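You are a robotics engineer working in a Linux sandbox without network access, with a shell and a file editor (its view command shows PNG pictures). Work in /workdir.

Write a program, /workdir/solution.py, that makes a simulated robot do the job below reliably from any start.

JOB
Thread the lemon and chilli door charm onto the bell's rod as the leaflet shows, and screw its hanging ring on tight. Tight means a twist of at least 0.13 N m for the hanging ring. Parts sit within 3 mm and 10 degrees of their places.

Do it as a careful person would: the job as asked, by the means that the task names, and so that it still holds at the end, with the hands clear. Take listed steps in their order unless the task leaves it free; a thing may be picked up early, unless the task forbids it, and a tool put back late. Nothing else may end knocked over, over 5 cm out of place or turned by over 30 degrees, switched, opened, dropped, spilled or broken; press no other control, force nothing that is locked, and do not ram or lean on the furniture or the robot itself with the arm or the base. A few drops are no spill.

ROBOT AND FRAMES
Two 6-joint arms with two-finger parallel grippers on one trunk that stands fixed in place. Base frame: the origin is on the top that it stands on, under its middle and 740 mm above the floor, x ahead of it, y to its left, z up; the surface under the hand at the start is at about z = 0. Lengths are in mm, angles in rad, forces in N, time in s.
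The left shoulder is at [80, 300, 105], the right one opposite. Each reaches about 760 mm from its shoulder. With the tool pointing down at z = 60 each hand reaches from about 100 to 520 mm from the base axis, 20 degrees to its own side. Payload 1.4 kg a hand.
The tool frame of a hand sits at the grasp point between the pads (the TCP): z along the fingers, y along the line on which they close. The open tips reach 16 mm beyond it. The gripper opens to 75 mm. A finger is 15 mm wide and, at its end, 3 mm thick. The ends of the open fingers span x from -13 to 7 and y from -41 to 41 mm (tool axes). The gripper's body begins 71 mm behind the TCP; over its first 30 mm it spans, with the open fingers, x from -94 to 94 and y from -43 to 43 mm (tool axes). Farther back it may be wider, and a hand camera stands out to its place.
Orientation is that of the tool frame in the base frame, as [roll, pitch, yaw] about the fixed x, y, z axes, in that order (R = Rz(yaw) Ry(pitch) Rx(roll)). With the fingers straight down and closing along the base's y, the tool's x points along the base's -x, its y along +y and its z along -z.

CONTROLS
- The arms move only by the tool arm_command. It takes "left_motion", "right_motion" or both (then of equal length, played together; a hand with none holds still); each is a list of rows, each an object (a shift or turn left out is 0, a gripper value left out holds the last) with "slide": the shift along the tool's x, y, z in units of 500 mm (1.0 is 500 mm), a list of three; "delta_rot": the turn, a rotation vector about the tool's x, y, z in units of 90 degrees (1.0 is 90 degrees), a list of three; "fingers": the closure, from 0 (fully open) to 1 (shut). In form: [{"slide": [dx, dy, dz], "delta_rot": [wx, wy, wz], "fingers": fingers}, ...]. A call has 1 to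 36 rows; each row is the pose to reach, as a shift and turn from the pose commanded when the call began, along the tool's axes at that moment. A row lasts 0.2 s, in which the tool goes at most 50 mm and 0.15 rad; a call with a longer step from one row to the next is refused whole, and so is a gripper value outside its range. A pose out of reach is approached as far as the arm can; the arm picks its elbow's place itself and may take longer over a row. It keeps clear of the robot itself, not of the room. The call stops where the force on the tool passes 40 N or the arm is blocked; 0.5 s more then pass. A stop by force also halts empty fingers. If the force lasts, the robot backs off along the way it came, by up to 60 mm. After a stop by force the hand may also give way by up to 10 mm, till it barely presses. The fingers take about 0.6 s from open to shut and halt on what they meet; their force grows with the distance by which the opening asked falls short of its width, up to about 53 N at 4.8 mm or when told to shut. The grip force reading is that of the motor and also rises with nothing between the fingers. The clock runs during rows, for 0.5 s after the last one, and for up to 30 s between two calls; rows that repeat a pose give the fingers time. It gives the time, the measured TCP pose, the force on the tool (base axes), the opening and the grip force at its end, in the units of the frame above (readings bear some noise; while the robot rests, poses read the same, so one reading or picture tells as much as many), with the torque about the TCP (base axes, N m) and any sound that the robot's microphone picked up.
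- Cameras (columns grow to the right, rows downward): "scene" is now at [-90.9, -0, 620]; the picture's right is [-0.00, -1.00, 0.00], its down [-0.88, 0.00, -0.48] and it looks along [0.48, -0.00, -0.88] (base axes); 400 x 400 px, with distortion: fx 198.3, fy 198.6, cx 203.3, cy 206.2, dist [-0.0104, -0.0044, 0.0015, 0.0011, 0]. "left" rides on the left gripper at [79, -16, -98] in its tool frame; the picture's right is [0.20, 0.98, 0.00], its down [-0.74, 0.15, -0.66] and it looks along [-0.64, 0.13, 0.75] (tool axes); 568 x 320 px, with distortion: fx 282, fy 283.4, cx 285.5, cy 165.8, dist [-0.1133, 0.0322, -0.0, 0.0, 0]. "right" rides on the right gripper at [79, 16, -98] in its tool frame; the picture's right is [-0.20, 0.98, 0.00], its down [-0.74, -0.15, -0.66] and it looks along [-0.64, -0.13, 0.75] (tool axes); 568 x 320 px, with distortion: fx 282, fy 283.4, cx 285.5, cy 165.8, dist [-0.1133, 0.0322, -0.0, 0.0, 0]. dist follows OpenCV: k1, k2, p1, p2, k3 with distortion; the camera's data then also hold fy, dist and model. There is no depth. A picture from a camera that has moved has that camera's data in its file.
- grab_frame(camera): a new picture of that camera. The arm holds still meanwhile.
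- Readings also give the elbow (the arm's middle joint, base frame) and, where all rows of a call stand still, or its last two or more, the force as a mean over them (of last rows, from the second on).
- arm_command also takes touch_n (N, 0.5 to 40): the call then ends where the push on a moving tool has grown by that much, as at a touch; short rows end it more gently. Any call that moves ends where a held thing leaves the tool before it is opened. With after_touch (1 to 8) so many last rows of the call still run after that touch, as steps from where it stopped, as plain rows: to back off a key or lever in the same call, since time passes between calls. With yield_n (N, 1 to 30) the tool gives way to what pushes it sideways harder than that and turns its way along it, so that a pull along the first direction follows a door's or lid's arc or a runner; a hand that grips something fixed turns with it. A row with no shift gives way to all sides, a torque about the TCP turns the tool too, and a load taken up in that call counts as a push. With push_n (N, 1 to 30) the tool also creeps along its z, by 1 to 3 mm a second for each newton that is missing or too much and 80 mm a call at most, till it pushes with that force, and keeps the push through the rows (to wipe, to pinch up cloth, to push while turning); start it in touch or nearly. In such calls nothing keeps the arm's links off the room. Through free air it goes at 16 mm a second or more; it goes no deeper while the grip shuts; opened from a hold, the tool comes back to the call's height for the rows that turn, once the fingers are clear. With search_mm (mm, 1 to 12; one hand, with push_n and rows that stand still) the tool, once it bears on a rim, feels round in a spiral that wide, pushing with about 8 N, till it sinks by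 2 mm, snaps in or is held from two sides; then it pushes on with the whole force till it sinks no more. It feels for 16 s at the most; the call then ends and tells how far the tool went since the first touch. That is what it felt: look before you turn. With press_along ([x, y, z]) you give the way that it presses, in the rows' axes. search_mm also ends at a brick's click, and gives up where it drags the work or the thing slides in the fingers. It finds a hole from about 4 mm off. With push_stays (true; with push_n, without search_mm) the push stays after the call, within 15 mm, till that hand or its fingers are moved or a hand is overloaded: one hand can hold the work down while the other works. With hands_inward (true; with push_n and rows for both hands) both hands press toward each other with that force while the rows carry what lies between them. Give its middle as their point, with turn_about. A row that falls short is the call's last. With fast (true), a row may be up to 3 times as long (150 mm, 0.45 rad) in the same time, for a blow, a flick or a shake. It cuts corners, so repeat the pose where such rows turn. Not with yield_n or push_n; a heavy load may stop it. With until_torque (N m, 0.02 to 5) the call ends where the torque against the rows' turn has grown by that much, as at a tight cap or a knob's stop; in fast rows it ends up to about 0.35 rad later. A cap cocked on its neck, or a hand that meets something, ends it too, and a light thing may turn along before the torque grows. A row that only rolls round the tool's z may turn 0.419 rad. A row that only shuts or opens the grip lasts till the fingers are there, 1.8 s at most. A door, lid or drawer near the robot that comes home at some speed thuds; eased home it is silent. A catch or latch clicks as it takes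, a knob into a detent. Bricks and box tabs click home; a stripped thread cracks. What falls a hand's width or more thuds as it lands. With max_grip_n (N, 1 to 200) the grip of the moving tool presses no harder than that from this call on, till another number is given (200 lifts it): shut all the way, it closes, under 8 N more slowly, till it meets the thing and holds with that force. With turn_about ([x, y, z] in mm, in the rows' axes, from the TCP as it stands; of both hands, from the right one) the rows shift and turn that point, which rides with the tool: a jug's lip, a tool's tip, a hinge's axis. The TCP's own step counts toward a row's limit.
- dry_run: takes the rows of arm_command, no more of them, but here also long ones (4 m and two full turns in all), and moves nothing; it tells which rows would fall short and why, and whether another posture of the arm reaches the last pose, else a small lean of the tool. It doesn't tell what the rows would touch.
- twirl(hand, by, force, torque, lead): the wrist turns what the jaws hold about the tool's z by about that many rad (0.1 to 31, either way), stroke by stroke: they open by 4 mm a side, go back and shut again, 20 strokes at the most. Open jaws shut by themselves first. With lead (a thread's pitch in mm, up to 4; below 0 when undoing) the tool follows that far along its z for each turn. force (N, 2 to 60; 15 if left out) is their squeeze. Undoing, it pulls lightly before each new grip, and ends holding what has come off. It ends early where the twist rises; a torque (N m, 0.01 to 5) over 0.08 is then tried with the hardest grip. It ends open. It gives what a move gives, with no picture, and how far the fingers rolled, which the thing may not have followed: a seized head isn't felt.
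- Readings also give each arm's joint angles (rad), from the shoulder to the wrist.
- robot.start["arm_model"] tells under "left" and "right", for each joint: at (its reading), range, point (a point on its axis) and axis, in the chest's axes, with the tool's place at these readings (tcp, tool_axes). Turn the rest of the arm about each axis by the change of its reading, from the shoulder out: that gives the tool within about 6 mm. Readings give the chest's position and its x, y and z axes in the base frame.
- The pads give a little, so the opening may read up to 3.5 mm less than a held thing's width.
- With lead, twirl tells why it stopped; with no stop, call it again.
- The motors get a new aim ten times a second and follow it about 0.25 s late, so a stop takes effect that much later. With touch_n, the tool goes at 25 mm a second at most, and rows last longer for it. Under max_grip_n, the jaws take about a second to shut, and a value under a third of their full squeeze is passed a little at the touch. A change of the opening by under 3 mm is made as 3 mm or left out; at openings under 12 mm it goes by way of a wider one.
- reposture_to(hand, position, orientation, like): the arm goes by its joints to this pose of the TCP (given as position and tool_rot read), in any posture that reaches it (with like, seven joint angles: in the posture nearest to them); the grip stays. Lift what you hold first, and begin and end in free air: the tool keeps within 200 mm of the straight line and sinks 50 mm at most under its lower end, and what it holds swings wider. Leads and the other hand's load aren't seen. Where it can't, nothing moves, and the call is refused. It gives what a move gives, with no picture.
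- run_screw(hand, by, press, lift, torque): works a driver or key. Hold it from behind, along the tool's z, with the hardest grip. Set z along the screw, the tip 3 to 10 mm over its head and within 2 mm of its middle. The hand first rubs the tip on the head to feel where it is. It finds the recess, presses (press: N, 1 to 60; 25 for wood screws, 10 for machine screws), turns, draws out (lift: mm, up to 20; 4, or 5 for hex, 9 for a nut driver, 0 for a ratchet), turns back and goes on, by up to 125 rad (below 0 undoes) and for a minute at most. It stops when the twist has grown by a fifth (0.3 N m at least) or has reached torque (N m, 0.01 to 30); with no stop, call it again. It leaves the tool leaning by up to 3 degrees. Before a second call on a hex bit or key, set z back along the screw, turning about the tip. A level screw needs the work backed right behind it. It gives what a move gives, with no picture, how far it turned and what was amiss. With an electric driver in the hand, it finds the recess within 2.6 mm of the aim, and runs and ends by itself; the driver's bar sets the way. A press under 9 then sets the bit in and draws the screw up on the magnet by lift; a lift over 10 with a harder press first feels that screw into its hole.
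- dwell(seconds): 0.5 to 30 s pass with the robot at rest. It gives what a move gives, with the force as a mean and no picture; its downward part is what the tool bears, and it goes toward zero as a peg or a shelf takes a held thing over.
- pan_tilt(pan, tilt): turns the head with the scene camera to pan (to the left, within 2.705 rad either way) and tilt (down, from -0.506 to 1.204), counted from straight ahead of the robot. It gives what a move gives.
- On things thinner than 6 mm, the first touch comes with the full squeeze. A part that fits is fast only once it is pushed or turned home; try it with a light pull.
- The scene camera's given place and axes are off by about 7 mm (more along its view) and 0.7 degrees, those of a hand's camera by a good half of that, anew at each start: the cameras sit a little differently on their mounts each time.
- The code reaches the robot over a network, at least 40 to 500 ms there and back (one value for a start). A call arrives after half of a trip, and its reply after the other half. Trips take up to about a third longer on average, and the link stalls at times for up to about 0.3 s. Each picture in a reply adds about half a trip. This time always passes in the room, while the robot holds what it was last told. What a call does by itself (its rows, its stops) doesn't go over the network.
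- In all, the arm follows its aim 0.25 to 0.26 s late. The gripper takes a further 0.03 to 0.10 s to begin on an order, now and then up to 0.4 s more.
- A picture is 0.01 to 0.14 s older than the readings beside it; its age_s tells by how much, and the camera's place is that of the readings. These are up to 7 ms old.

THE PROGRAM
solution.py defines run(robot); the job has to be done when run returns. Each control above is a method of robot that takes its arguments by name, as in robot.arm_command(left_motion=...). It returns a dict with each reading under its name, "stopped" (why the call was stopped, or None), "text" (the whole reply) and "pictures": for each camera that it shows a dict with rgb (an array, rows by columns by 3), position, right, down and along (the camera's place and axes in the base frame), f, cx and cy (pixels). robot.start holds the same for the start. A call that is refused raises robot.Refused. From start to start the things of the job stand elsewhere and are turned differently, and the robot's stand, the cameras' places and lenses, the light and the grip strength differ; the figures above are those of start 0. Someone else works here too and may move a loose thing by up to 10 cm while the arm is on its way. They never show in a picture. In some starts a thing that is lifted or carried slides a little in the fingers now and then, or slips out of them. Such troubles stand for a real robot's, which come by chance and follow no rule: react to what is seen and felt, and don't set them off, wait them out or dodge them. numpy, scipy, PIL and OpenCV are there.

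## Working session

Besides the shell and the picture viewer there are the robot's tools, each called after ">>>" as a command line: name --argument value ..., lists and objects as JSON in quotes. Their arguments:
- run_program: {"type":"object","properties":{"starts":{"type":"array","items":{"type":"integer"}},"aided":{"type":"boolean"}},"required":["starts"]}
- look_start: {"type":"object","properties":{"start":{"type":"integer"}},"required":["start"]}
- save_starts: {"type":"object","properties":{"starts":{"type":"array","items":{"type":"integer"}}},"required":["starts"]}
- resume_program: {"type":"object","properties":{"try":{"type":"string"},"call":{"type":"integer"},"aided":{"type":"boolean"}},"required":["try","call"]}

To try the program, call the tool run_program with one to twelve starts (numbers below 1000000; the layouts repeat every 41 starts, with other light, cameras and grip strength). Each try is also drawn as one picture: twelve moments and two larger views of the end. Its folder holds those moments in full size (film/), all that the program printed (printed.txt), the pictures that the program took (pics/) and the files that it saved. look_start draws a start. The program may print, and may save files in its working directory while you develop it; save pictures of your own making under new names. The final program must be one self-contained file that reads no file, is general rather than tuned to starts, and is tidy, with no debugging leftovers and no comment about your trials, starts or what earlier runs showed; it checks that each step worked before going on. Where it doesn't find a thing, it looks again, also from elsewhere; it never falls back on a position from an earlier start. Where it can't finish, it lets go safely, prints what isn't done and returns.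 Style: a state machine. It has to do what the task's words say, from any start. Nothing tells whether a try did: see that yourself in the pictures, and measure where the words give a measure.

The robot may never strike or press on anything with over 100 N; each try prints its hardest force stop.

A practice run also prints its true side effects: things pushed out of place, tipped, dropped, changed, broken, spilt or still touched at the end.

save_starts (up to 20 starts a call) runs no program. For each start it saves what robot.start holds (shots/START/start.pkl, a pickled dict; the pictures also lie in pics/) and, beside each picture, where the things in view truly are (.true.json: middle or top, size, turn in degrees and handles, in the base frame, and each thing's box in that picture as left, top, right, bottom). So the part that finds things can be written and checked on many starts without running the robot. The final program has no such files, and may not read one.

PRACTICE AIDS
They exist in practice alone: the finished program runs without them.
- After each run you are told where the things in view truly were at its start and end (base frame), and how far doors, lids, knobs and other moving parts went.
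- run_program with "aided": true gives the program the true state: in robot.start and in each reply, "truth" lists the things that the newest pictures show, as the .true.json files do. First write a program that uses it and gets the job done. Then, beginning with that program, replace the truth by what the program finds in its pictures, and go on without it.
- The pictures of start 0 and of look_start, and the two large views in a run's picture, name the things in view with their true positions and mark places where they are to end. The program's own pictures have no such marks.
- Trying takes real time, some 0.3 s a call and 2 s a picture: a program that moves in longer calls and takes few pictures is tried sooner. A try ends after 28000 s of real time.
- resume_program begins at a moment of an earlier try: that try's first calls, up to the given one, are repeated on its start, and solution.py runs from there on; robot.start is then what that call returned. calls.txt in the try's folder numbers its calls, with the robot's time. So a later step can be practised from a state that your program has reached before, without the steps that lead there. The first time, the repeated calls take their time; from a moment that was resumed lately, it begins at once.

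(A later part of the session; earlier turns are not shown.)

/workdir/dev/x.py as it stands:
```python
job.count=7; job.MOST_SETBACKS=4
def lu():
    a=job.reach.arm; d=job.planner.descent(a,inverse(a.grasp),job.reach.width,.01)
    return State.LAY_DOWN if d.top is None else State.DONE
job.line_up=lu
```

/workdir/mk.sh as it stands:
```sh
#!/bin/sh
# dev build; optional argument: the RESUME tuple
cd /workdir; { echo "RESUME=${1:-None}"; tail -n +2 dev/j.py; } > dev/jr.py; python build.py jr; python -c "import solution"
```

```bash
cd /workdir && cat src/88_ring.py src/90_job.py; cat dev/j.py | head -80
```

```text
# ------------------------------------------------------------------------------ screwing

class Screwing:
    """Turns the threaded ring by its eye, up to a quarter of a turn at a stroke.

    The bell stands loose in the block.  Once the ring is seated, the whole charm turns with it,
    unless the bell is pressed down hard enough to hold against the twist.
    """

    TILT, OPENING, SWEEP = 50 * DEG, 45.0, 45 * DEG
    PAD = np.array([0, 0, 7.0])       # deep enough for the eye's rim not to roll off the fingers
    LIGHT_N, HARDEST_GRIP_N = 2.5, 200

    def __init__(self, rig):
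        self.rig, self.room = rig, rig.room
        self.arm, self.middle = self.best_stand()
        self.azimuth = None           # the hand's, while it is at the ring
        self.idle_twist = []          # what the arm's friction alone makes the twist read
        self.run = 0.0                # how far the ring has been screwed on

    @property
    def ring(self):
        return self.room.threaded[-1]

    @property
    def chilli(self):
        return self.room.threaded[-2]

    def eye(self):
        return mapped(self.ring.pose, EYE_MIDDLE)

    def tools(self, azimuth):
        R = tool_axes(azimuth, self.TILT)
        return pose(R, self.eye() - turned(R, self.PAD))

    def commands(self, arm, azimuth, push):
        return arm.pushing(arm.solve(self.tools(azimuth)), self.eye(), np.multiply.outer(push, -Z))

    def best_stand(self):
        """The arm, and the azimuth round which its strokes have the most room."""
        options = []
        for arm, aside in itertools.product(self.room.arms, np.arange(-20, 21, 10) * DEG):
            middle = heading(self.eye() - arm.point[0]) + aside
            azimuth = middle + np.linspace(-1.15, 1.15, 7) * self.SWEEP
            q = arm.solve(self.tools(azimuth))
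            if self.room.spare(arm, q, self.OPENING, [self.ring]).min() > 0:
                pressing = self.commands(arm, azimuth, np.full(7, 16.0))
                merit = ease(arm, q).min() + ease(arm, pressing, -1).min() - abs(aside)
                options.append((merit, arm, middle))
        merit, arm, middle = max(options, key=lambda option: option[0], default=(-np.inf, 0, 0))
        if not np.isfinite(merit):
            raise Setback("neither hand has room to turn the ring")
        return arm, middle

    def go_to(self, azimuth, shake=0.0):
        """Bring the open fingers round the ring's eye, from the given side."""
        rig, arm = self.rig, self.arm
        if not arm.way_out:
            rig.park(self.room.other(arm))
            rig.set_opening(arm, self.OPENING)
            rig.travel(arm, arm.solve(self.stand_off(azimuth)), shake=0)
            self.azimuth = azimuth
        count = int(abs(azimuth - self.azimuth) / (7.5 * DEG)) + 2
        arm.way_out = [self.stand_off(azimuth)]
        way = self.tools(np.linspace(self.azimuth, azimuth, count))
        if not rig.glide(arm, *way, mm=10, rad=0.14, shake=shake):
            raise Setback(f"the {arm.name} hand was stopped on its way to the ring")
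        self.azimuth = azimuth

    def stand_off(self, azimuth):
        return shifted(self.tools(azimuth) @ pose(p=-25 * Z), 20 * Z)

    def grip_azimuth(self, way=-1):
        """From where the fingers meet the eye squarely, for a stroke in the given way (+ or -)."""
        ideal = self.middle - way * (self.SWEEP - 38 * DEG)
        return ideal + wrap(4 * (heading(self.ring.pose[:3, 0]) - ideal)) / 4

    def lies_for_tightening(self):
        """Whether the next stroke is a long one, with the fingers on the eye's faces."""
        azimuth = self.grip_azimuth()
        return (abs(np.cos(heading(self.ring.pose[:3, 0]) - azimuth)) > 0.7
                and azimuth > self.middle + 25 * DEG)

    def sight(self):
        """Measure ring and top chilli from three sides; returns how far the charm has turned."""
        room, views = self.room, []
        before = room.yaw_of(self.chilli.pose)
        for aside in (-self.SWEEP, 0, self.SWEEP):
            self.go_to(self.middle + aside)
            views.append(self.rig.look(self.arm))
        for part, count in ((self.ring, 18), (self.chilli, 36)):
            seen = find_on_rod(views, room, part.kind, [part.pose[2, 3]],
                               np.arange(count) * 10 * DEG)
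            if seen.score < (0.5 if part is self.ring else 0.3):
                raise Setback(f"the {part.kind.name} does not show at the rod's top")
            if part is self.ring:
                room.move_block(shifted(room.block, place(seen.pose - room.rod) * [1, 1, 0]))
            part.pose = seen.pose
            for view in views:
                view.hidden = view.hidden | view.silhouette(part.kind.shapes, part.pose, 2)
        turn = wrap(room.yaw_of(self.chilli.pose) - before)
        for part in room.threaded[:-2]:
            part.pose = about(place(room.rod), rot(Z, turn)) @ part.pose
        return turn

    def gap_below(self):
        """The gap between the ring's foot and the top chilli."""
        return (self.ring.pose - self.chilli.pose)[2, 3] - RING.half - self.chilli.kind.half

    def sweep(self, azimuth, pushes):
        """Turn the gripping hand to an azimuth while its push goes from one force to another."""
        count = int(max(abs(azimuth - self.azimuth) / (5 * DEG), np.ptp(pushes) / 2)) + 1
        way, push = (np.linspace(a, b, count + 1)[1:] for a, b in ((self.azimuth, azimuth), pushes))
        if not self.rig.play(self.arm, self.commands(self.arm, way, push)):
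            raise Setback(f"the stroke was stopped: {self.rig.stop}")
        self.azimuth, self.arm.way_out = azimuth, [self.stand_off(azimuth)]

    def stroke(self, angle, push=LIGHT_N):
        """Grip the eye, press and turn it by an angle or as far as the arm goes.

        Returns the twist as it read at the end of the turn, and how far the charm turned along.
        """
        rig, arm, way = self.rig, self.arm, np.sign(angle)
        start = self.grip_azimuth(way)
        angle = way * min(abs(angle), self.SWEEP + way * (self.middle - start))
        self.go_to(start, shake=0.9)
        rig.grip(arm, self.HARDEST_GRIP_N)
        try:
            if arm.width < 2:
                raise Setback("the fingers did not close on the ring")
            self.sweep(start, (0, push))
            self.sweep(start + angle, (push, push))
            twist = (arm.torque + np.cross(place(arm.tool()) - self.eye(), arm.force) / 1000)[2]
            self.sweep(start + angle, (push, 0))
        finally:
            rig.set_opening(arm, self.OPENING)
        self.run -= angle
        return twist, self.sight()
# ------------------------------------------------------------------------------ the job

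class State(enum.Enum):
    SURVEY = enum.auto()              # find the big things from the head
    CALIBRATE = enum.auto()           # find the arms' errors by looking at the block
    FIND = enum.auto()                # find and measure the next part, and plan its way
    PICK = enum.auto()
    LAY_DOWN = enum.auto()            # put it where it can be taken better
    LINE_UP = enum.auto()
    THREAD = enum.auto()
    CHECK = enum.auto()               # see how it sits on the rod
    ADJUST = enum.auto()
    RUN_DOWN = enum.auto()            # screw the ring down till it is seated
    TIGHTEN = enum.auto()
    SQUARE_UP = enum.auto()           # turn the charm on till it faces as it did
    RECOVER = enum.auto()
    GIVE_UP = enum.auto()
    CLEAR = enum.auto()               # take the hands away
    DONE = enum.auto()


class Job:
    """The state machine.  Each state is a method that returns the next state."""

    HEAD_POSES = [(0, 1.07), (0.25, 1.0), (-0.25, 1.0), (0, 0.85)]
    MOST_SETBACKS, MOST_STROKES = 14, 30

    def __init__(self, robot):
        self.rig = Rig(robot)
        self.room, self.scout = self.rig.room, Scout(self.rig)
        self.hands = Hands(self.rig, self.scout)
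        self.count = 0                # steps whose part has been seen in its place
        self.setbacks = 0             # since the last progress
        self.adjustments = 0          # of the present part
        self.failed = None            # the state that met the last setback
        self.last_seen = None         # where the present part was laid down or lost
        self.planner = self.part = self.reach = self.descent = self.screwing = None
        self.direct = False           # whether the present grip is meant for threading
        self.facing = None            # the top chilli's yaw before the ring was turned
        self.tight = False
        self.remarks = []

    def run(self):
        state = State.SURVEY
        while state is not State.DONE:
            try:
                state = getattr(self, state.name.lower())()
            except Setback as setback:
                print(f"{state.name}: {setback}")
                self.setbacks += 1
                if state is not State.RECOVER:
                    self.failed = state
                state = State.RECOVER if self.setbacks <= self.MOST_SETBACKS else State.GIVE_UP

    @property
    def step(self):
        return STEPS[self.count]

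    def survey(self):
        rig, room = self.rig, self.room
        if self.setbacks:
            rig.turn_head(*self.HEAD_POSES[self.setbacks % len(self.HEAD_POSES)])
        find_furniture(rig.look_from_head(), room, rig.rng)
        for arm in room.arms:
            rig.park(arm)
        find_furniture(rig.look_from_head(), room, rig.rng)
        if (room.board is None or room.tray is None) and self.setbacks < 3:
            raise Setback("the board or the tray is not in sight")
        return State.CALIBRATE

    def calibrate(self):
        rig, room, sightings = self.rig, self.room, []
        for arm in room.arms:
            rig.park(room.other(arm))
            sightings += filter(None, [sight_fingers(rig, arm)])
            visited, wanted = [], len(sightings) + 6
            while len(sightings) < wanted:
                q = block_viewpoint(rig, arm, visited)
                if q is None or len(visited) == 10:
                    raise Setback(f"the {arm.name} hand's camera does not find the block")
                visited.append(q)
                rig.travel(arm, q)
                sightings += filter(None, [sight_block(rig, arm)])
                if len(sightings) > wanted - 6:
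                    misfits = calibrate(room, sightings)
        if np.median(misfits) > 8:
            raise Setback("the sightings of the block do not agree")
        views = [s.view for s in sightings if s.q is not None]
        for s in sightings:
            if s.q is not None:
                s.view.pose, s.view.spread = s.arm.tool(s.q) @ s.arm.lens, View.SPREAD
        refine_furniture(views, room, rig.rng)
        self.setbacks = room.caution = 0
        return State.FIND

    def find(self):
        room, kind = self.room, self.step.kind
        if self.planner is None or self.planner.step is not self.step:
            self.planner = Planner(room, self.step)
        planner = self.planner
        home = room.tray if kind in CHILLIES else room.board
        near = place(room.block if home is None else home)
        parts = self.scout.search(kind, near if self.last_seen is None else self.last_seen)
        parts.sort(key=lambda part: -planner.pick_for_rod(part)[0])
        for part in parts:
            self.part = self.scout.inspect(part)
            self.reach = planner.pick_for_rod(self.part)[1]
            self.direct = self.reach is not None and self.reach.cost < 3
            if self.direct:
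                return State.PICK
            for slack in (0, 0.35, 0.7, 1):
                self.reach = planner.pick_for_table(self.part, slack)[1]
                if self.reach:
                    return State.PICK
        raise Setback(f"no {kind.name} can be taken as it lies")

    def pick(self):
        self.hands.pick(self.part, self.reach)
        self.hands.measure_grasp(self.reach.arm)
        return State.LINE_UP if self.direct else State.LAY_DOWN

    def lay_down(self):
        arm, part, planner = self.reach.arm, self.part, self.planner
        _, reach = planner.set_down(arm, part, inverse(arm.grasp), self.reach.width,
                                    planner.rest_places(part))
        if reach:
            self.hands.lay_down(reach)
        else:
            self.hands.put_away(arm)
        self.last_seen = place(part.pose)
        self.setbacks += 1
        return State.FIND if self.setbacks <= self.MOST_SETBACKS else State.GIVE_UP

    def line_up(self):
        arm = self.reach.arm
        self.descent = self.planner.descent(arm, inverse(arm.grasp), self.reach.width, 0.01)
        if self.descent.top is None:
            return State.LAY_DOWN
        self.hands.line_up(arm, self.descent)
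        return State.THREAD

    def thread(self):
        self.hands.thread(self.reach.arm, self.descent)
        if self.screwing:
            self.screwing.run = 0.0
        return State.CHECK

    def check(self):
        room, step = self.room, self.step
        seen = self.scout.inspect_rod(step, self.reach.arm)
        if seen is None:
            room.threaded.pop()
            room.seen[:], self.last_seen = False, place(room.rod)
            raise Setback(f"the {step.kind.name} is not on the rod")
        self.part = room.threaded[-1] = seen
        high = seen.pose[2, 3] - step.seat
        askew = 0 if step.yaw is None else abs(wrap(room.yaw_of(seen.pose) - step.yaw))
        if high > 4 or askew > 5 * DEG:
            if self.adjustments < 4:
                return State.ADJUST
            self.remarks.append(f"the {step.kind.name} of step {self.count + 1} sits {high:.0f} mm "
                                f"high and {askew / DEG:.0f} degrees askew")
        self.count += 1
        self.adjustments, self.last_seen = 0, None
        if self.screwing is None:
            self.setbacks = room.caution = 0
        return State.FIND if self.count < len(STEPS) else State.RUN_DOWN

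    def adjust(self):
        self.adjustments += 1
        reach = self.planner.regrip(self.part)
        if reach is None:
            raise Setback(f"the {self.part.kind.name} can't be reached on the rod")
        self.hands.adjust(reach)
        return State.CHECK

    def run_down(self):
        screwing = self.screwing = self.screwing or Screwing(self.rig)
        screwing.sight()
        if self.facing is None:
            self.facing = self.room.yaw_of(screwing.chilli.pose)
        for _ in range(self.MOST_STROKES):
            twist, turn = screwing.stroke(-np.pi)
            if turn > -12 * DEG:
                screwing.idle_twist.append(twist)
            elif screwing.run > 4 * np.pi or screwing.gap_below() < 1.5:
                return State.TIGHTEN
            else:
                for _ in range(4):
                    screwing.stroke(np.pi)
                raise Setback("the ring bound before it was down")
        raise Setback("the ring does not run down its thread")

    def tighten(self):
        screwing = self.screwing
        for push in (15, 18, 20):
            for _ in range(3):
                if not screwing.lies_for_tightening():
                    screwing.stroke(-np.pi, 0.5)
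            twist, turn = screwing.stroke(-np.pi, push)
            twist -= np.median(screwing.idle_twist or [0.12])
            if turn < -15 * DEG and twist > 1.3 * TIGHT_NM:
                self.tight = True
                return State.SQUARE_UP
        raise Setback(f"the ring took a twist of only {twist:.2f} N m")

    def square_up(self):
        screwing = self.screwing
        if not screwing.arm.way_out:
            screwing.sight()
        for strokes in range(10):
            turn = wrap(self.facing + RING_DRAG - self.room.yaw_of(screwing.chilli.pose))
            if abs(turn) < (2 + strokes / 4) * DEG:
                return State.CLEAR
            screwing.stroke(turn - 2 * np.pi * (turn > 20 * DEG), 0.5)
        raise Setback("the charm does not turn to face as it did")

    def recover(self):
        """Get the hands out of close quarters, and go on from what is in them and on the rod."""
        rig, room = self.rig, self.room
        if self.failed in (State.SURVEY, State.CALIBRATE):
            return State.SURVEY
        for arm in room.arms:
            if arm.load and arm.width < 2:
                self.note_loss(arm)
            rig.withdraw(arm)
        for arm in room.arms:
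            if arm.load and arm.width > arm.held_width - 4 and self.setbacks % 3:
                self.hands.measure_grasp(arm)
                return State.LINE_UP if self.direct else State.LAY_DOWN
            if arm.load:
                self.hands.put_away(arm)
                self.last_seen = place(self.part.pose)
        if self.tight:
            return State.SQUARE_UP
        self.count = min(self.count, len(STEPS) - 1)
        return State.CHECK if len(room.threaded) > self.count else State.FIND

    def note_loss(self, arm):
        """A part that slipped out lies anywhere below, or on the rod if it was lost over it."""
        self.last_seen = place(arm.tool() @ arm.grasp) * [1, 1, 0]
        self.room.seen[:] = False
        if norm(self.last_seen - place(self.room.rod)) < 12:
            self.rig.set_opening(arm, arm.held_width + LET_GO + 1)
            self.hands.hand_over_to_rod(arm)
        arm.load = None

    def give_up(self):
        for arm in self.room.arms:
            if arm.load:
                with contextlib.suppress(Setback):
                    self.hands.put_away(arm)
        self.remarks += [f"step {number}, the {step.kind.name}, is not on the rod"
                         for number, step in enumerate(STEPS, 1)
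                         if number > len(self.room.threaded)]
        self.remarks.append("the charm is turned askew" if self.tight else "the ring is not tight")
        return State.CLEAR

    def clear(self):
        for arm in self.room.arms if self.room.block is not None else []:
            try:
                self.rig.park(arm)
            except Setback as setback:
                self.remarks.append(f"a hand may not be clear: {setback}")
        for remark in self.remarks:
            print("Not done:", remark)
        if not self.remarks:
            print("The charm is threaded and its ring is tight.")
        return State.DONE


def run(robot):
    Job(robot).run()
RESUME=None   # (try, tag, call)
import os
def _log(job,name):
    f=getattr(Job,name)
    def g(s):
        R=s.rig.robot; t,c=R.t,time.process_time()
        try: r=f(s)
        except Setback as e:
            if name=='find': snapshot(s.rig,len(R.log)+R.base,dict(state='FIND',arm=s.reach and s.reach.arm.name,**{k:getattr(s,k) for k in('count','facing','tight','last_seen')}))
            print(f'{R.t:5.0f} #{len(R.log)+R.base} {name} FAILED',*[f'{a.name[0]} w{a.width} F{a.force} q{a.q}' for a in s.rig.arms if s.rig.stop and a.name in s.rig.stop],{k:v for k,v in R.reply.items() if 'sound' in k or 'heard' in k} or ''); raise
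        room=s.room; x=''
        if name=='calibrate': x=f'{place(room.block)} '+' '.join(str((a.calibration[:6]/DEG).round(1)) for a in room.arms)+f' board {room.board is not None and place(room.board).round()} tray {room.tray is not None and place(room.tray).round()} leaf {place(room.leaflet).round()}'
        if name=='find': q=s.reach; x=f'{versus(R,s.part.kind,s.part.pose)} {s.part.score:.2f} {q.arm.name} {azt(q.way[-1])} w{q.width:.0f}+{q.opening-q.width:.0f}'
        if name=='pick': a=s.reach.arm; x=f'w {a.width} {versus(R,s.part.kind,a.tool()@a.grasp)}'
        if name=='line_up' and r is State.THREAD: x=f'{azt(s.reach.arm.tool())} depth {s.descent.depth:.0f}'
        if name=='check': p=room.threaded[-1]; x=f'{versus(R,p.kind,p.pose)} {p.score:.2f} z {p.pose[2,3]:.1f} yaw {room.yaw_of(p.pose)/DEG:.1f} {R.ths("bell rod")}'
        print(f'{R.t:5.0f} #{len(R.log)+R.base} {name} [{R.t-t:.0f}s cpu {time.process_time()-c:.0f}] {x}')
        if name in('calibrate','check','run_down','tighten','lay_down','find'):
            tag=len(R.log)+R.base; snapshot(s.rig,tag,dict(state='FIND' if name=='find' else r.name,arm=s.reach and s.reach.arm.name,**{k:getattr(s,k) for k in('count','facing','tight','last_seen')}))
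        return r
    setattr(Job,name,g)
for _s in State:
    if _s is not State.DONE: _log(Job,_s.name.lower())
def _ring(s,r):
    R=s.rig.robot; t=(R.th('hanging ring') or [None])[0]; C=sorted(R.th('resin chilli'),key=lambda t:-t['centre'][2]); B=(R.th('bell rod') or [None])[0]
    print(f'   ring {s.ring.pose[2,3]-6.5:.1f} gap {s.gap_below():.1f} yaw {heading(s.ring.pose[:3,0])/DEG:.0f} xy {place(s.ring.pose)[:2].round(1)} chilli {heading(s.chilli.pose[:3,0])/DEG:.0f} turn {r and round(r/DEG)} {SC[-2:]}',*(['|',t['foot_top_z'][0],t['yaw'],t['tilt'],[int(c['yaw']) for c in C],B and B['yaw']] if t else []))
watch(Screwing,'sight',_ring)
watch(Screwing,'stroke',lambda s,r,*a:print(f'   = stroke {np.round(a,2)} twist {r and round(r[0],2)} w {WID}',WID.clear() or ''))
WID=[]; watch(Screwing,'sweep',lambda s,r,*a:WID.extend(([] if WID else [f'az{(s.azimuth-s.middle)/DEG:.0f}'])+[s.arm.width]))
_fr=find_on_rod
def find_on_rod(views,room,kind,heights,yaws):
    p=_fr(views,room,kind,heights,yaws)
    if len(heights)>1 or p is None or p.score<.42: sheet([draw(view,[(kind.shapes,p.pose)] if p else [],mapped(room.rod,heights[0]*Z),62,280) for view in views],f'{kind.name[:5]} {p and round(p.score,2)}')
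    SC.append(p and round(float(p.score),2))
    return p
SC=[]
_bf=best_fit
def best_fit(kind,guesses,views,*a):
    p=_bf(kind,guesses,views,*a)
    if len(views)>1 and (kind is RING or p.score<.75 or p.roll()): sheet([draw(v,[(kind.shapes,p.pose)],p.balls()[:,:3].mean(0),55 if kind in CHILLIES else 40,280) for v in views[-2:]],f'insp {p.score:.2f}')
    return p
@recorded
def run(robot):
    if not RESUME: job=Job(robot); job.rig.first=robot.start; exec(open('/workdir/dev/x.py').read() if os.path.exists('/workdir/dev/x.py') else '',dict(globals(),job=job)); return job.run()
    rig=restore(robot,f'/workdir/runs/{RESUME[0]}/state_{RESUME[1]}.pkl',RESUME[2]); job=Job(robot); job.rig=rig; job.room=rig.room; job.scout=Scout(rig); job.hands=Hands(rig,job.scout)
    d=dict(rig.extra or {}); d.update(RESUME[3] if len(RESUME)>3 else {}); first=State[d.pop('state')]; a=d.pop('arm'); job.reach=a and Reach(rig.arms[a=='right'],None,None,None,None); vars(job).update(d)
    if first in(State.TIGHTEN,State.SQUARE_UP): job.screwing=Screwing(rig); rig.withdraw(job.screwing.arm); job.screwing.sight()
    job.survey=lambda:first
    if os.path.exists('/workdir/dev/x.py'): exec(open('/workdir/dev/x.py').read(),dict(globals(),job=job))
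    job.run()
```

```bash
cd /workdir && mv dev/x.py dev/x_ring.py && ./mk.sh && cat dev/sm.py && cat dev/hooks.py | head -120
```

```text
"""summary of runs: setbacks with the line before, and the end"""
import os,sys,glob,re
for d in sorted(glob.glob(f'/workdir/runs/{sys.argv[1]}_start*'),key=lambda d:int(d.split('start')[1])):
    k=int(d.split('start')[1])
    if len(sys.argv)>2 and str(k) not in sys.argv[2:]: continue
    L=open(d+('/dev.txt' if os.path.exists(d+'/dev.txt') else '/printed.txt')).read().splitlines(); print('==',k,'layout',k%41,'lay_downs',sum(' lay_down [' in l for l in L),'adjusts',sum(' adjust' in l for l in L),L[-1] if L else ''); last=None; n=0
    for i,l in enumerate(L):
        if re.match('[A-Z_]+: |Not done|Traceback|[A-Za-z]*Error|   HEARD',l):
            if l==last: n+=1; continue
            if n: print('     x',n+1); n=0
            if not l.startswith('Not done: step') or not last.startswith('Not done: step'): print('  ',(L[i-1].split()+['',''])[1] if 'FAILED' in L[i-1] else '',l[:130])
            last=l
    if n: print('     x',n+1)
import re, pickle, time, traceback, sys
np.set_printoptions(precision=2, suppress=True, linewidth=170)
import builtins
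def print(*a,**k):
    with open('dev.txt','a') as f: builtins.print(*a,file=f)
    if a and re.match('The charm|calls|Traceback',str(a[0])): builtins.print(*a)
class Recorder:
    def __init__(s, robot): s._r=robot; s.start=robot.start; s.Refused=robot.Refused; s.log=[]; s.truth={}; s.t=0; s.base=0; s.last=[]; s.reply={}; s.see(robot.start)
    def see(s, r):
        s.t=r.get('t',s.t)
        if r.get('truth'): s.last=r['truth']
    def __getattr__(s, n):
        f=getattr(s._r,n)
        def g(**k):
            r=f(**k); s.log.append((n,k,{a:b for a,b in r.items() if a not in('text',) or n!='arm_command' or r.get('stopped') or 'sound' in b or 'heard' in b})); s.see(r); s.reply=r
            if re.search('thud|crack|click|heard|sound',r.get('text','')): print('   HEARD',len(s.log)+s.base,re.findall('.{0,40}(?:thud|crack|click|heard|sound).{0,40}',r['text'])[:1])
            return r
        return g
    def th(s,name): return [t for t in s.last if t['name']==name]
    def ths(s,*names): return ' | '.join(f"{t['name'].split()[-1]} {t['centre']} y{t['yaw']} t{t['tilt']}" for n in names for t in s.th(n))
    def save(s):
        for n,k,x in s.log:
            for p in (x.get('pictures') or {}).values():
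                if n=='grab_frame' and p['rgb'].ndim==3: p['rgb']=cv2.imencode('.jpg',p['rgb'],[cv2.IMWRITE_JPEG_QUALITY,98,cv2.IMWRITE_JPEG_SAMPLING_FACTOR,cv2.IMWRITE_JPEG_SAMPLING_FACTOR_444])[1]
            if n!='grab_frame': x.pop('pictures',None)
        pickle.dump(dict(start=s.start,log=s.log),open('log.pkl','wb'))
def recorded(f):
    def run(robot):
        r=Recorder(robot); t=time.time()
        try: f(r)
        except Exception: print(traceback.format_exc()[-1500:])
        finally: r.save(); print('calls',len(r.log),'t',r.t,'real',round(time.time()-t),'cpu',round(time.process_time()))
    return run
NAMES={'coal bead':'coal bead','lemon':'resin lemon','green chilli':'resin chilli','red chilli':'resin chilli','hanging ring':'hanging ring'}
CENTRE={'coal bead':[0,0,0],'lemon':[0,0,0],'green chilli':[3.6,2.,0],'red chilli':[3.6,2.,0],'hanging ring':[0,0,14.6]}
def versus(robot,kind,T):
    c=mapped(T,CENTRE[kind.name]); ts=robot.th(NAMES[kind.name]) if hasattr(robot,'last') else []
    if not ts: return f'{kind.name[:5]} {c.round(0)} ?'
    t=min(ts,key=lambda t:norm(c-t['centre'])); s=f"{kind.name[:5]} {c.round(0)} err {(c-t['centre']).round(1)} tilt {angle_between(T[:3,2],Z)/DEG:.0f}/{t['tilt']}"
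    return s+('' if kind.round else f" yaw {wrap(heading(T[:3,0])-t['yaw']*DEG)/DEG:.0f}")
def azt(T): return f"az{wrap(heading(T[:3,1])-np.pi/2)/DEG:.0f} t{np.arctan2(-T[2,0],-T[2,2])/DEG:.0f} r{np.arcsin(T[2,1])/DEG:.0f}"
def snapshot(rig,tag,extra=None):
    P=lambda p:(p.kind.name,p.pose,p.score); room=rig.room
    d=dict(extra=extra,start=rig.first,gains=rig.gains,room={k:getattr(room,k) for k in('block','rod','board','tray','leaflet','seen')},loose=[P(p) for p in room.loose],threaded=[P(p) for p in room.threaded],
           arms=[dict(cal=a.calibration,load=a.load and P(a.load),**{k:getattr(a,k) for k in('aim','read','q','width','grasp','held_width','way_out')}) for a in rig.arms])
    pickle.dump(d,open(f'state_{tag}.pkl','wb'))
def restore(robot,f,base=0):
    d=pickle.load(open(f,'rb')); robot.start=d['start']; robot.base=base; rig=Rig(robot); rig.first=d['start']; rig.extra=d.get('extra'); K={k.name:k for k in KINDS}; P=lambda p:Part(K[p[0]],p[1],p[2])
    vars(rig.room).update(d['room']); rig.room.loose=[P(p) for p in d['loose']]; rig.room.threaded=[P(p) for p in d['threaded']]
    for a,s in zip(rig.arms,d['arms']): a.set_calibration(s.pop('cal')); l=s.pop('load'); a.load=l and P(l); vars(a).update(s)
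    return rig
def quick(robot,k):
    rig=Rig(robot); rig.first=robot.start; room=rig.room; import json,glob
    T={t['name']:t for f in glob.glob(f'/workdir/shots/{k}/pics/*.true.json') for t in json.load(open(f))['things']}
    F=lambda n:pose(rot(Z,T[n]['yaw']*DEG),[*T[n]['centre'][:2],0])
    room.block=room.rod=F('threading block'); room.board=F('lemon board'); room.tray=F('chilli tray'); room.leaflet=F('charm leaflet')
    for a,c in zip(rig.arms,pickle.load(open(f'/workdir/dev/cal_start{k}.pkl','rb'))): a.set_calibration(c)
    return rig
def draw(view,items,at=None,r=None,px=400,gam=.8):
    im=(255*np.clip(view.image*.6,0,1)**gam).astype(np.uint8); im[view.hidden>0]=im[view.hidden>0]*[1,.8,1]
    c=view.pixels(np.array(at,float)); rr=r*view.scale(np.array(at,float)); k=px/(2*rr); o=c-rr
    im=cv2.warpAffine(im,np.array([[k,0,(.5-o[0])*k-.5],[0,k,(.5-o[1])*k-.5]]),(px,px),flags=cv2.INTER_CUBIC)
    for shapes,T in items:
        for sh in shapes:
            p,u,n=view.outline(sh,T)
            if not len(p): continue
            m,c=view.edges(u,n,sh.colour,2)
            for a,cc,mm in zip((u-o+.5)*k-.5,c,m): cv2.circle(im,tuple(int(v) for v in np.rint(a*4)),3,(0,255,255) if cc>.25 and abs(mm)<1.2 else (255,0,255),-1,cv2.LINE_AA,2)
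    return np.ascontiguousarray(im[::-1,::-1,::-1])
SHEET=[]
def sheet(ims,label='',cols=6):
    for im in ims: cv2.putText(im,f'{len(SHEET)} {label}',(3,13),0,.45,(0,0,255),1); SHEET.append(im)
    o=SHEET+[SHEET[0]*0]*(-len(SHEET)%cols)
    for j in range(0,len(o),24): cv2.imwrite(f'sheet{j//24}.png',np.vstack([np.hstack(o[i:i+cols]) for i in range(j,min(j+24,len(o)),cols)]))
def watch(cls,name,after):
    f=getattr(cls,name)
    def g(s,*a,**k):
        try: r=f(s,*a,**k)
        except Setback as e:
            try: after(s,None,*a,**k)
            except Exception: pass
            raise
        after(s,r,*a,**k); return r
    setattr(cls,name,g)
def _sight(s,r,arm,*a):
    own,side,part,rod=s.debug; tip=mapped(rod.pose,ROD_TOP*Z); k=arm.load.kind
    print('   sight',f'{part.support:.2f} {rod.support:.2f}',part.matched.round(),rod.matched.round(),'miss',(mapped(part.pose,-k.half*Z)-tip).round(1),'lean',(part.pose[:2,2]/DEG).round(1),'tip',tip.round(1))
    if r is None or min(part.support,rod.support)<.7: sheet([draw(v,[(b.shapes,b.pose) for b in(part,rod)],(tip+place(part.pose))/2,55 if k in(GREEN,RED) else 45,280) for v in(own,side)],k.name[:5])
watch(Hands,'sight_on_rod',_sight)
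```

>>> run_program --starts '[205,208,211,212,219,220,223,226,228,233,239,240]' --aided true

```text
start 205: the program ran to its end; ended at 1371 s after 638 calls; force stops 0; side effects: none; picture: runs/036_start205/film.png
truly, at the start (base frame, mm): coal bead middle [378.0, 241.0, 10.0], turned 75.0 degrees; resin lemon middle [250.0, 259.0, 35.0], turned 50.0 degrees; resin chilli middle [192.0, -208.0, 11.0], turned -84.0 degrees; resin chilli middle [321.0, -209.0, 11.0], turned -95.0 degrees; resin chilli middle [133.0, -206.0, 7.0], turned -76.0 degrees; resin chilli middle [278.0, -209.0, 11.0], turned -86.0 degrees; resin chilli middle [360.0, -211.0, 11.0], turned 94.0 degrees; hanging ring middle [338.0, 200.0, 8.0], turned 179.0 degrees; chilli tray middle [276.0, -210.0, 6.0], turned -90.0 degrees; lemon board middle [246.0, 190.0, 12.0], turned -90.0 degrees; charm leaflet middle [529.0, 34.0, 133.0], turned -86.0 degrees; bell rod middle [236.0, -10.0, 114.0], turned -90.0 degrees; threading block middle [236.0, -10.0, 14.0], turned -90.0 degrees
truly, at the end (base frame, mm): resin lemon middle [238.0, -10.0, 101.0], turned 81.0 degrees; resin chilli middle [240.0, -13.0, 161.0], turned -76.0 degrees; resin chilli middle [237.0, -6.0, 147.0], turned 78.0 degrees; resin chilli middle [239.0, -14.0, 189.0], turned -102.0 degrees; resin chilli middle [236.0, -6.0, 175.0], turned 95.0 degrees; resin chilli middle [240.0, -14.0, 133.0], turned -90.0 degrees; hanging ring middle [237.0, -10.0, 217.0], turned -90.0 degrees; chilli tray middle [278.0, -210.0, 6.0], turned -90.0 degrees; lemon board middle [246.0, 190.0, 12.0], turned -90.0 degrees
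The charm is threaded and its ring is tight.
calls 638 t 1370.7 real 1697 cpu 108

start 208: the program ran to its end; ended at 1305 s after 478 calls; force stops 1, the hardest at 40 N; side effects: none; picture: runs/036_start208/film.png
truly, at the start (base frame, mm): coal bead middle [32.0, 125.0, 18.0], turned 58.0 degrees; resin lemon middle [158.0, 153.0, 35.0], turned 145.0 degrees; resin chilli middle [306.0, -270.0, 7.0], turned -52.0 degrees; resin chilli middle [445.0, -133.0, 11.0], turned -50.0 degrees; resin chilli middle [384.0, -198.0, 11.0], turned 131.0 degrees; resin chilli middle [415.0, -163.0, 11.0], turned -41.0 degrees; resin chilli middle [475.0, -107.0, 11.0], turned 139.0 degrees; hanging ring middle [122.0, 43.0, 16.0], turned -15.0 degrees; chilli tray middle [414.0, -165.0, 6.0], turned -45.0 degrees; charm leaflet middle [508.0, 118.0, 133.0], turned -40.0 degrees; bell rod middle [245.0, -52.0, 114.0], turned -45.0 degrees; threading block middle [245.0, -52.0, 14.0], turned -45.0 degrees; lemon board middle [110.0, 96.0, 12.0], turned -45.0 degrees
truly, at the end (base frame, mm): resin lemon middle [245.0, -52.0, 101.0], turned 106.0 degrees; resin chilli middle [249.0, -52.0, 161.0], turned -31.0 degrees; resin chilli middle [241.0, -51.0, 147.0], turned 123.0 degrees; resin chilli middle [249.0, -53.0, 133.0], turned -44.0 degrees; resin chilli middle [241.0, -52.0, 175.0], turned 140.0 degrees; resin chilli middle [249.0, -54.0, 189.0], turned -52.0 degrees; hanging ring middle [216.0, 354.0, 6.0], turned 112.0 degrees; chilli tray middle [414.0, -165.0, 6.0], turned -45.0 degrees
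calls 478 t 1304.8 real 1276 cpu 129

start 211: the program ran to its end; ended at 1432 s after 680 calls; force stops 0; side effects: none; picture: runs/036_start211/film.png
truly, at the start (base frame, mm): coal bead middle [250.0, 366.0, 18.0], turned 94.0 degrees; resin lemon middle [420.0, 298.0, 22.0], turned -55.0 degrees; resin chilli middle [284.0, -213.0, 7.0], turned -10.0 degrees; resin chilli middle [370.0, -109.0, 11.0], turned -95.0 degrees; resin chilli middle [281.0, -111.0, 11.0], turned 86.0 degrees; resin chilli middle [328.0, -109.0, 11.0], turned -86.0 degrees; resin chilli middle [410.0, -111.0, 11.0], turned 94.0 degrees; hanging ring middle [346.0, 198.0, 10.0], turned 110.0 degrees; lemon board middle [296.0, 290.0, 12.0], turned -90.0 degrees; chilli tray middle [326.0, -110.0, 6.0], turned -90.0 degrees; charm leaflet middle [567.0, 119.0, 133.0], turned -88.0 degrees; bell rod middle [286.0, 90.0, 114.0], turned -90.0 degrees; threading block middle [286.0, 90.0, 14.0], turned -90.0 degrees
truly, at the end (base frame, mm): resin lemon middle [287.0, 90.0, 101.0], turned 32.0 degrees; resin chilli middle [289.0, 86.0, 133.0], turned -91.0 degrees; resin chilli middle [286.0, 94.0, 147.0], turned 80.0 degrees; resin chilli middle [288.0, 85.0, 189.0], turned -101.0 degrees; resin chilli middle [285.0, 93.0, 175.0], turned 95.0 degrees; resin chilli middle [290.0, 87.0, 161.0], turned -76.0 degrees; hanging ring middle [287.0, 90.0, 217.0], turned -79.0 degrees; lemon board middle [296.0, 290.0, 12.0], turned -90.0 degrees; bell rod middle [287.0, 90.0, 114.0], turned -87.0 degrees; chilli tray middle [326.0, -110.0, 6.0], turned -90.0 degrees; threading block middle [286.0, 90.0, 14.0], turned -90.0 degrees
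The charm is threaded and its ring is tight.
calls 680 t 1431.7 real 1792 cpu 115

start 212: the program ran to its end; ended at 1526 s after 678 calls; force stops 0; side effects: none; picture: runs/036_start212/film.png
truly, at the start (base frame, mm): coal bead middle [264.0, 326.0, 18.0], turned 103.0 degrees; resin lemon middle [292.0, 421.0, 35.0], turned 61.0 degrees; resin chilli middle [242.0, -58.0, 11.0], turned -84.0 degrees; resin chilli middle [371.0, -59.0, 11.0], turned -95.0 degrees; resin chilli middle [281.0, -61.0, 11.0], turned 86.0 degrees; resin chilli middle [328.0, -59.0, 11.0], turned -86.0 degrees; resin chilli middle [410.0, -61.0, 11.0], turned 94.0 degrees; hanging ring middle [213.0, 300.0, 13.0], turned -50.0 degrees; lemon board middle [296.0, 340.0, 12.0], turned -90.0 degrees; bell rod middle [286.0, 140.0, 114.0], turned -90.0 degrees; threading block middle [286.0, 140.0, 14.0], turned -90.0 degrees; charm leaflet middle [566.0, 79.0, 133.0], turned -90.0 degrees; chilli tray middle [326.0, -60.0, 6.0], turned -90.0 degrees
truly, at the end (base frame, mm): resin lemon middle [288.0, 141.0, 101.0], turned 63.0 degrees; resin chilli middle [288.0, 137.0, 189.0], turned -101.0 degrees; resin chilli middle [286.0, 145.0, 147.0], turned 80.0 degrees; resin chilli middle [289.0, 137.0, 133.0], turned -90.0 degrees; resin chilli middle [285.0, 144.0, 175.0], turned 96.0 degrees; resin chilli middle [290.0, 138.0, 161.0], turned -77.0 degrees; hanging ring middle [287.0, 140.0, 217.0], turned -35.0 degrees; lemon board middle [296.0, 340.0, 12.0], turned -90.0 degrees; bell rod middle [287.0, 140.0, 114.0], turned -88.0 degrees; threading block middle [286.0, 140.0, 14.0], turned -90.0 degrees
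The charm is threaded and its ring is tight.
calls 678 t 1526.4 real 1956 cpu 146

start 219: the program ran to its end; ended at 1677 s after 684 calls; force stops 0; side effects: none; picture: runs/036_start219/film.png
truly, at the start (base frame, mm): coal bead middle [222.0, 335.0, 11.0], turned -179.0 degrees; resin lemon middle [488.0, 296.0, 22.0], turned -65.0 degrees; resin chilli middle [242.0, -158.0, 11.0], turned -84.0 degrees; resin chilli middle [371.0, -159.0, 11.0], turned -95.0 degrees; resin chilli middle [281.0, -161.0, 11.0], turned 86.0 degrees; resin chilli middle [328.0, -159.0, 11.0], turned -86.0 degrees; resin chilli middle [410.0, -161.0, 11.0], turned 94.0 degrees; hanging ring middle [333.0, 325.0, 12.0], turned -11.0 degrees; lemon board middle [299.0, 237.0, 12.0], turned -89.0 degrees; chilli tray middle [326.0, -160.0, 6.0], turned -90.0 degrees; bell rod middle [286.0, 40.0, 114.0], turned -90.0 degrees; threading block middle [286.0, 40.0, 14.0], turned -90.0 degrees; charm leaflet middle [594.0, 68.0, 133.0], turned -85.0 degrees
truly, at the end (base frame, mm): resin lemon middle [286.0, 40.0, 101.0], turned -92.0 degrees; resin chilli middle [288.0, 37.0, 133.0], turned -93.0 degrees; resin chilli middle [285.0, 44.0, 175.0], turned 95.0 degrees; resin chilli middle [289.0, 38.0, 161.0], turned -78.0 degrees; resin chilli middle [286.0, 45.0, 147.0], turned 79.0 degrees; resin chilli middle [288.0, 37.0, 189.0], turned -101.0 degrees; hanging ring middle [287.0, 41.0, 217.0], turned -23.0 degrees; lemon board middle [299.0, 237.0, 12.0], turned -89.0 degrees; chilli tray middle [326.0, -160.0, 6.0], turned -90.0 degrees
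The charm is threaded and its ring is tight.
calls 684 t 1676.8 real 2047 cpu 114

start 220: the program ran to its end; ended at 1742 s after 681 calls; force stops 0; side effects: none; picture: runs/036_start220/film.png
truly, at the start (base frame, mm): coal bead middle [239.0, 316.0, 18.0], turned 88.0 degrees; resin lemon middle [414.0, 352.0, 22.0], turned -97.0 degrees; resin chilli middle [192.0, -108.0, 11.0], turned -84.0 degrees; resin chilli middle [321.0, -109.0, 11.0], turned -95.0 degrees; resin chilli middle [231.0, -111.0, 11.0], turned 86.0 degrees; resin chilli middle [278.0, -109.0, 11.0], turned -86.0 degrees; resin chilli middle [360.0, -111.0, 11.0], turned 94.0 degrees; hanging ring middle [149.0, 306.0, 14.0], turned -124.0 degrees; lemon board middle [236.0, 284.0, 12.0], turned -78.0 degrees; chilli tray middle [276.0, -110.0, 6.0], turned -90.0 degrees; bell rod middle [236.0, 90.0, 114.0], turned -90.0 degrees; threading block middle [236.0, 90.0, 14.0], turned -90.0 degrees; charm leaflet middle [536.0, -29.0, 133.0], turned -94.0 degrees
truly, at the end (base frame, mm): resin lemon middle [238.0, 90.0, 101.0], turned -178.0 degrees; resin chilli middle [240.0, 87.0, 161.0], turned -78.0 degrees; resin chilli middle [235.0, 94.0, 175.0], turned 93.0 degrees; resin chilli middle [239.0, 86.0, 133.0], turned -93.0 degrees; resin chilli middle [237.0, 94.0, 147.0], turned 78.0 degrees; resin chilli middle [238.0, 86.0, 189.0], turned -103.0 degrees; hanging ring middle [237.0, 90.0, 217.0], turned -82.0 degrees; lemon board middle [237.0, 284.0, 12.0], turned -78.0 degrees; bell rod middle [237.0, 90.0, 114.0], turned -90.0 degrees; chilli tray middle [277.0, -110.0, 6.0], turned -90.0 degrees; threading block middle [236.0, 90.0, 14.0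], turned -90.0 degrees
The charm is threaded and its ring is tight.
calls 681 t 1741.4 real 2105 cpu 152

start 223: the program ran to its end; ended at 1611 s after 724 calls; force stops 0; side effects: none; picture: runs/036_start223/film.png
truly, at the start (base frame, mm): coal bead middle [314.0, 126.0, 18.0], turned -166.0 degrees; resin lemon middle [362.0, 210.0, 35.0], turned 73.0 degrees; resin chilli middle [170.0, -245.0, 9.0], turned -54.0 degrees; resin chilli middle [371.0, -259.0, 11.0], turned -95.0 degrees; resin chilli middle [281.0, -261.0, 11.0], turned 86.0 degrees; resin chilli middle [328.0, -259.0, 11.0], turned -86.0 degrees; resin chilli middle [410.0, -261.0, 11.0], turned 94.0 degrees; hanging ring middle [333.0, 41.0, 6.0], turned -72.0 degrees; chilli tray middle [326.0, -260.0, 6.0], turned -90.0 degrees; lemon board middle [296.0, 140.0, 12.0], turned -90.0 degrees; charm leaflet middle [604.0, -118.0, 133.0], turned -89.0 degrees; bell rod middle [286.0, -60.0, 114.0], turned -90.0 degrees; threading block middle [286.0, -60.0, 14.0], turned -90.0 degrees
truly, at the end (base frame, mm): resin lemon middle [286.0, -60.0, 101.0], turned -5.0 degrees; resin chilli middle [287.0, -65.0, 189.0], turned -102.0 degrees; resin chilli middle [285.0, -57.0, 147.0], turned 77.0 degrees; resin chilli middle [288.0, -64.0, 161.0], turned -78.0 degrees; resin chilli middle [284.0, -57.0, 175.0], turned 93.0 degrees; resin chilli middle [287.0, -64.0, 133.0], turned -92.0 degrees; hanging ring middle [286.0, -61.0, 217.0], turned 10.0 degrees; chilli tray middle [326.0, -260.0, 6.0], turned -90.0 degrees; lemon board middle [296.0, 140.0, 12.0], turned -90.0 degrees
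The charm is threaded and its ring is tight.
calls 724 t 1611.3 real 1953 cpu 123

start 226: the program ran to its end; ended at 1640 s after 684 calls; force stops 0; side effects: none; picture: runs/036_start226/film.png
truly, at the start (base frame, mm): coal bead middle [214.0, 297.0, 18.0], turned 132.0 degrees; resin lemon middle [309.0, 271.0, 35.0], turned -67.0 degrees; resin chilli middle [118.0, -148.0, 7.0], turned 88.0 degrees; resin chilli middle [321.0, -159.0, 11.0], turned -95.0 degrees; resin chilli middle [231.0, -161.0, 11.0], turned 86.0 degrees; resin chilli middle [278.0, -159.0, 11.0], turned -86.0 degrees; resin chilli middle [360.0, -161.0, 11.0], turned 94.0 degrees; hanging ring middle [157.0, 260.0, 12.0], turned -51.0 degrees; lemon board middle [250.0, 244.0, 12.0], turned -85.0 degrees; chilli tray middle [276.0, -160.0, 6.0], turned -90.0 degrees; charm leaflet middle [546.0, 102.0, 133.0], turned -92.0 degrees; bell rod middle [236.0, 40.0, 114.0], turned -90.0 degrees; threading block middle [236.0, 40.0, 14.0], turned -90.0 degrees
truly, at the end (base frame, mm): resin lemon middle [236.0, 40.0, 101.0], turned -171.0 degrees; resin chilli middle [239.0, 38.0, 161.0], turned -77.0 degrees; resin chilli middle [234.0, 44.0, 175.0], turned 94.0 degrees; resin chilli middle [238.0, 37.0, 133.0], turned -90.0 degrees; resin chilli middle [235.0, 45.0, 147.0], turned 78.0 degrees; resin chilli middle [237.0, 36.0, 189.0], turned -101.0 degrees; hanging ring middle [237.0, 41.0, 217.0], turned -50.0 degrees; lemon board middle [250.0, 244.0, 12.0], turned -85.0 degrees; chilli tray middle [276.0, -160.0, 6.0], turned -90.0 degrees
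The charm is threaded and its ring is tight.
calls 684 t 1639.9 real 1970 cpu 138

start 228: the program ran to its end; ended at 2214 s after 827 calls; force stops 0; side effects: none; picture: runs/036_start228/film.png
truly, at the start (base frame, mm): resin lemon middle [281.0, 325.0, 35.0], turned 134.0 degrees; resin chilli middle [173.0, -44.0, 7.0], turned 104.0 degrees; resin chilli middle [371.0, -59.0, 11.0], turned -95.0 degrees; resin chilli middle [281.0, -61.0, 11.0], turned 86.0 degrees; resin chilli middle [328.0, -59.0, 11.0], turned -86.0 degrees; resin chilli middle [410.0, -61.0, 11.0], turned 94.0 degrees; hanging ring middle [210.0, 268.0, 9.0], turned 22.0 degrees; lemon board middle [296.0, 340.0, 12.0], turned -90.0 degrees; charm leaflet middle [576.0, 204.0, 133.0], turned -94.0 degrees; bell rod middle [286.0, 140.0, 114.0], turned -90.0 degrees; threading block middle [286.0, 140.0, 14.0], turned -90.0 degrees; chilli tray middle [326.0, -60.0, 6.0], turned -90.0 degrees
truly, at the end (base frame, mm): resin lemon middle [286.0, 141.0, 101.0], turned -22.0 degrees; resin chilli middle [288.0, 137.0, 189.0], turned -105.0 degrees; resin chilli middle [286.0, 145.0, 147.0], turned 77.0 degrees; resin chilli middle [289.0, 137.0, 133.0], turned -93.0 degrees; resin chilli middle [285.0, 145.0, 175.0], turned 88.0 degrees; resin chilli middle [289.0, 137.0, 161.0], turned -92.0 degrees; hanging ring middle [287.0, 141.0, 217.0], turned 158.0 degrees; lemon board middle [296.0, 340.0, 12.0], turned -90.0 degrees; bell rod middle [287.0, 141.0, 114.0], turned -91.0 degrees; threading block middle [286.0, 140.0, 14.0], turned -90.0 degrees; charm leaflet middle [576.0, 204.0, 133.0], turned -94.0 degrees
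The charm is threaded and its ring is tight.
calls 827 t 2213.5 real 2470 cpu 166

start 233: the program ran to its end; ended at 1643 s after 734 calls; force stops 0; side effects: none; picture: runs/036_start233/film.png
truly, at the start (base frame, mm): coal bead middle [178.0, 182.0, 10.0], turned 0.0 degrees; resin lemon middle [375.0, 107.0, 22.0], turned 173.0 degrees; resin chilli middle [242.0, -158.0, 11.0], turned -84.0 degrees; resin chilli middle [371.0, -159.0, 11.0], turned -95.0 degrees; resin chilli middle [281.0, -161.0, 11.0], turned 86.0 degrees; resin chilli middle [328.0, -159.0, 11.0], turned -86.0 degrees; resin chilli middle [410.0, -161.0, 11.0], turned 94.0 degrees; hanging ring middle [271.0, 191.0, 16.0], turned -126.0 degrees; lemon board middle [296.0, 240.0, 12.0], turned -90.0 degrees; chilli tray middle [326.0, -160.0, 6.0], turned -90.0 degrees; charm leaflet middle [583.0, 174.0, 133.0], turned -93.0 degrees; bell rod middle [286.0, 40.0, 114.0], turned -90.0 degrees; threading block middle [286.0, 40.0, 14.0], turned -90.0 degrees
truly, at the end (base frame, mm): resin lemon middle [287.0, 39.0, 101.0], turned 16.0 degrees; resin chilli middle [289.0, 36.0, 133.0], turned -92.0 degrees; resin chilli middle [285.0, 44.0, 175.0], turned 94.0 degrees; resin chilli middle [288.0, 36.0, 189.0], turned -102.0 degrees; resin chilli middle [286.0, 44.0, 147.0], turned 78.0 degrees; resin chilli middle [290.0, 37.0, 161.0], turned -78.0 degrees; hanging ring middle [287.0, 40.0, 217.0], turned 65.0 degrees; lemon board middle [296.0, 240.0, 12.0], turned -90.0 degrees; chilli tray middle [326.0, -160.0, 6.0], turned -90.0 degrees
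The charm is threaded and its ring is tight.
calls 734 t 1643.2 real 2005 cpu 131

start 239: the program ran to its end; ended at 1487 s after 666 calls; force stops 0; side effects: none; picture: runs/036_start239/film.png
truly, at the start (base frame, mm): coal bead middle [286.0, 182.0, 18.0], turned 107.0 degrees; resin lemon middle [295.0, 259.0, 35.0], turned 126.0 degrees; resin chilli middle [194.0, -242.0, 7.0], turned 107.0 degrees; resin chilli middle [371.0, -159.0, 11.0], turned -95.0 degrees; resin chilli middle [281.0, -161.0, 11.0], turned 86.0 degrees; resin chilli middle [328.0, -159.0, 11.0], turned -86.0 degrees; resin chilli middle [410.0, -161.0, 11.0], turned 94.0 degrees; hanging ring middle [242.0, 187.0, 16.0], turned -19.0 degrees; lemon board middle [296.0, 240.0, 12.0], turned -90.0 degrees; chilli tray middle [326.0, -160.0, 6.0], turned -90.0 degrees; charm leaflet middle [591.0, 134.0, 133.0], turned -86.0 degrees; bell rod middle [286.0, 40.0, 114.0], turned -90.0 degrees; threading block middle [286.0, 40.0, 14.0], turned -90.0 degrees
truly, at the end (base frame, mm): resin lemon middle [287.0, 40.0, 101.0], turned 90.0 degrees; resin chilli middle [290.0, 37.0, 161.0], turned -77.0 degrees; resin chilli middle [285.0, 44.0, 175.0], turned 93.0 degrees; resin chilli middle [289.0, 36.0, 133.0], turned -92.0 degrees; resin chilli middle [286.0, 44.0, 147.0], turned 78.0 degrees; resin chilli middle [288.0, 36.0, 189.0], turned -103.0 degrees; hanging ring middle [287.0, 40.0, 217.0], turned -89.0 degrees; lemon board middle [296.0, 240.0, 12.0], turned -90.0 degrees; chilli tray middle [327.0, -160.0, 6.0], turned -90.0 degrees
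The charm is threaded and its ring is tight.
calls 666 t 1486.9 real 1834 cpu 112

start 240: the program ran to its end; ended at 1541 s after 648 calls; force stops 0; side effects: none; picture: runs/036_start240/film.png
truly, at the start (base frame, mm): coal bead middle [323.0, 131.0, 18.0], turned -1.0 degrees; resin lemon middle [285.0, 215.0, 35.0], turned -86.0 degrees; resin chilli middle [120.0, -203.0, 7.0], turned -72.0 degrees; resin chilli middle [321.0, -209.0, 11.0], turned -95.0 degrees; resin chilli middle [181.0, -244.0, 11.0], turned -82.0 degrees; resin chilli middle [278.0, -209.0, 11.0], turned -86.0 degrees; resin chilli middle [360.0, -211.0, 11.0], turned 94.0 degrees; hanging ring middle [212.0, 245.0, 16.0], turned -44.0 degrees; chilli tray middle [276.0, -210.0, 6.0], turned -90.0 degrees; lemon board middle [253.0, 172.0, 12.0], turned -86.0 degrees; charm leaflet middle [543.0, 70.0, 133.0], turned -92.0 degrees; bell rod middle [236.0, -10.0, 114.0], turned -90.0 degrees; threading block middle [236.0, -10.0, 14.0], turned -90.0 degrees
truly, at the end (base frame, mm): resin lemon middle [236.0, -9.0, 101.0], turned -52.0 degrees; resin chilli middle [238.0, -13.0, 189.0], turned -100.0 degrees; resin chilli middle [234.0, -6.0, 175.0], turned 95.0 degrees; resin chilli middle [239.0, -12.0, 161.0], turned -77.0 degrees; resin chilli middle [235.0, -5.0, 147.0], turned 79.0 degrees; resin chilli middle [239.0, -13.0, 133.0], turned -90.0 degrees; hanging ring middle [237.0, -9.0, 217.0], turned -75.0 degrees; chilli tray middle [276.0, -210.0, 6.0], turned -90.0 degrees; lemon board middle [253.0, 173.0, 12.0], turned -86.0 degrees
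The charm is threaded and its ring is tight.
calls 648 t 1540.7 real 1889 cpu 96
```

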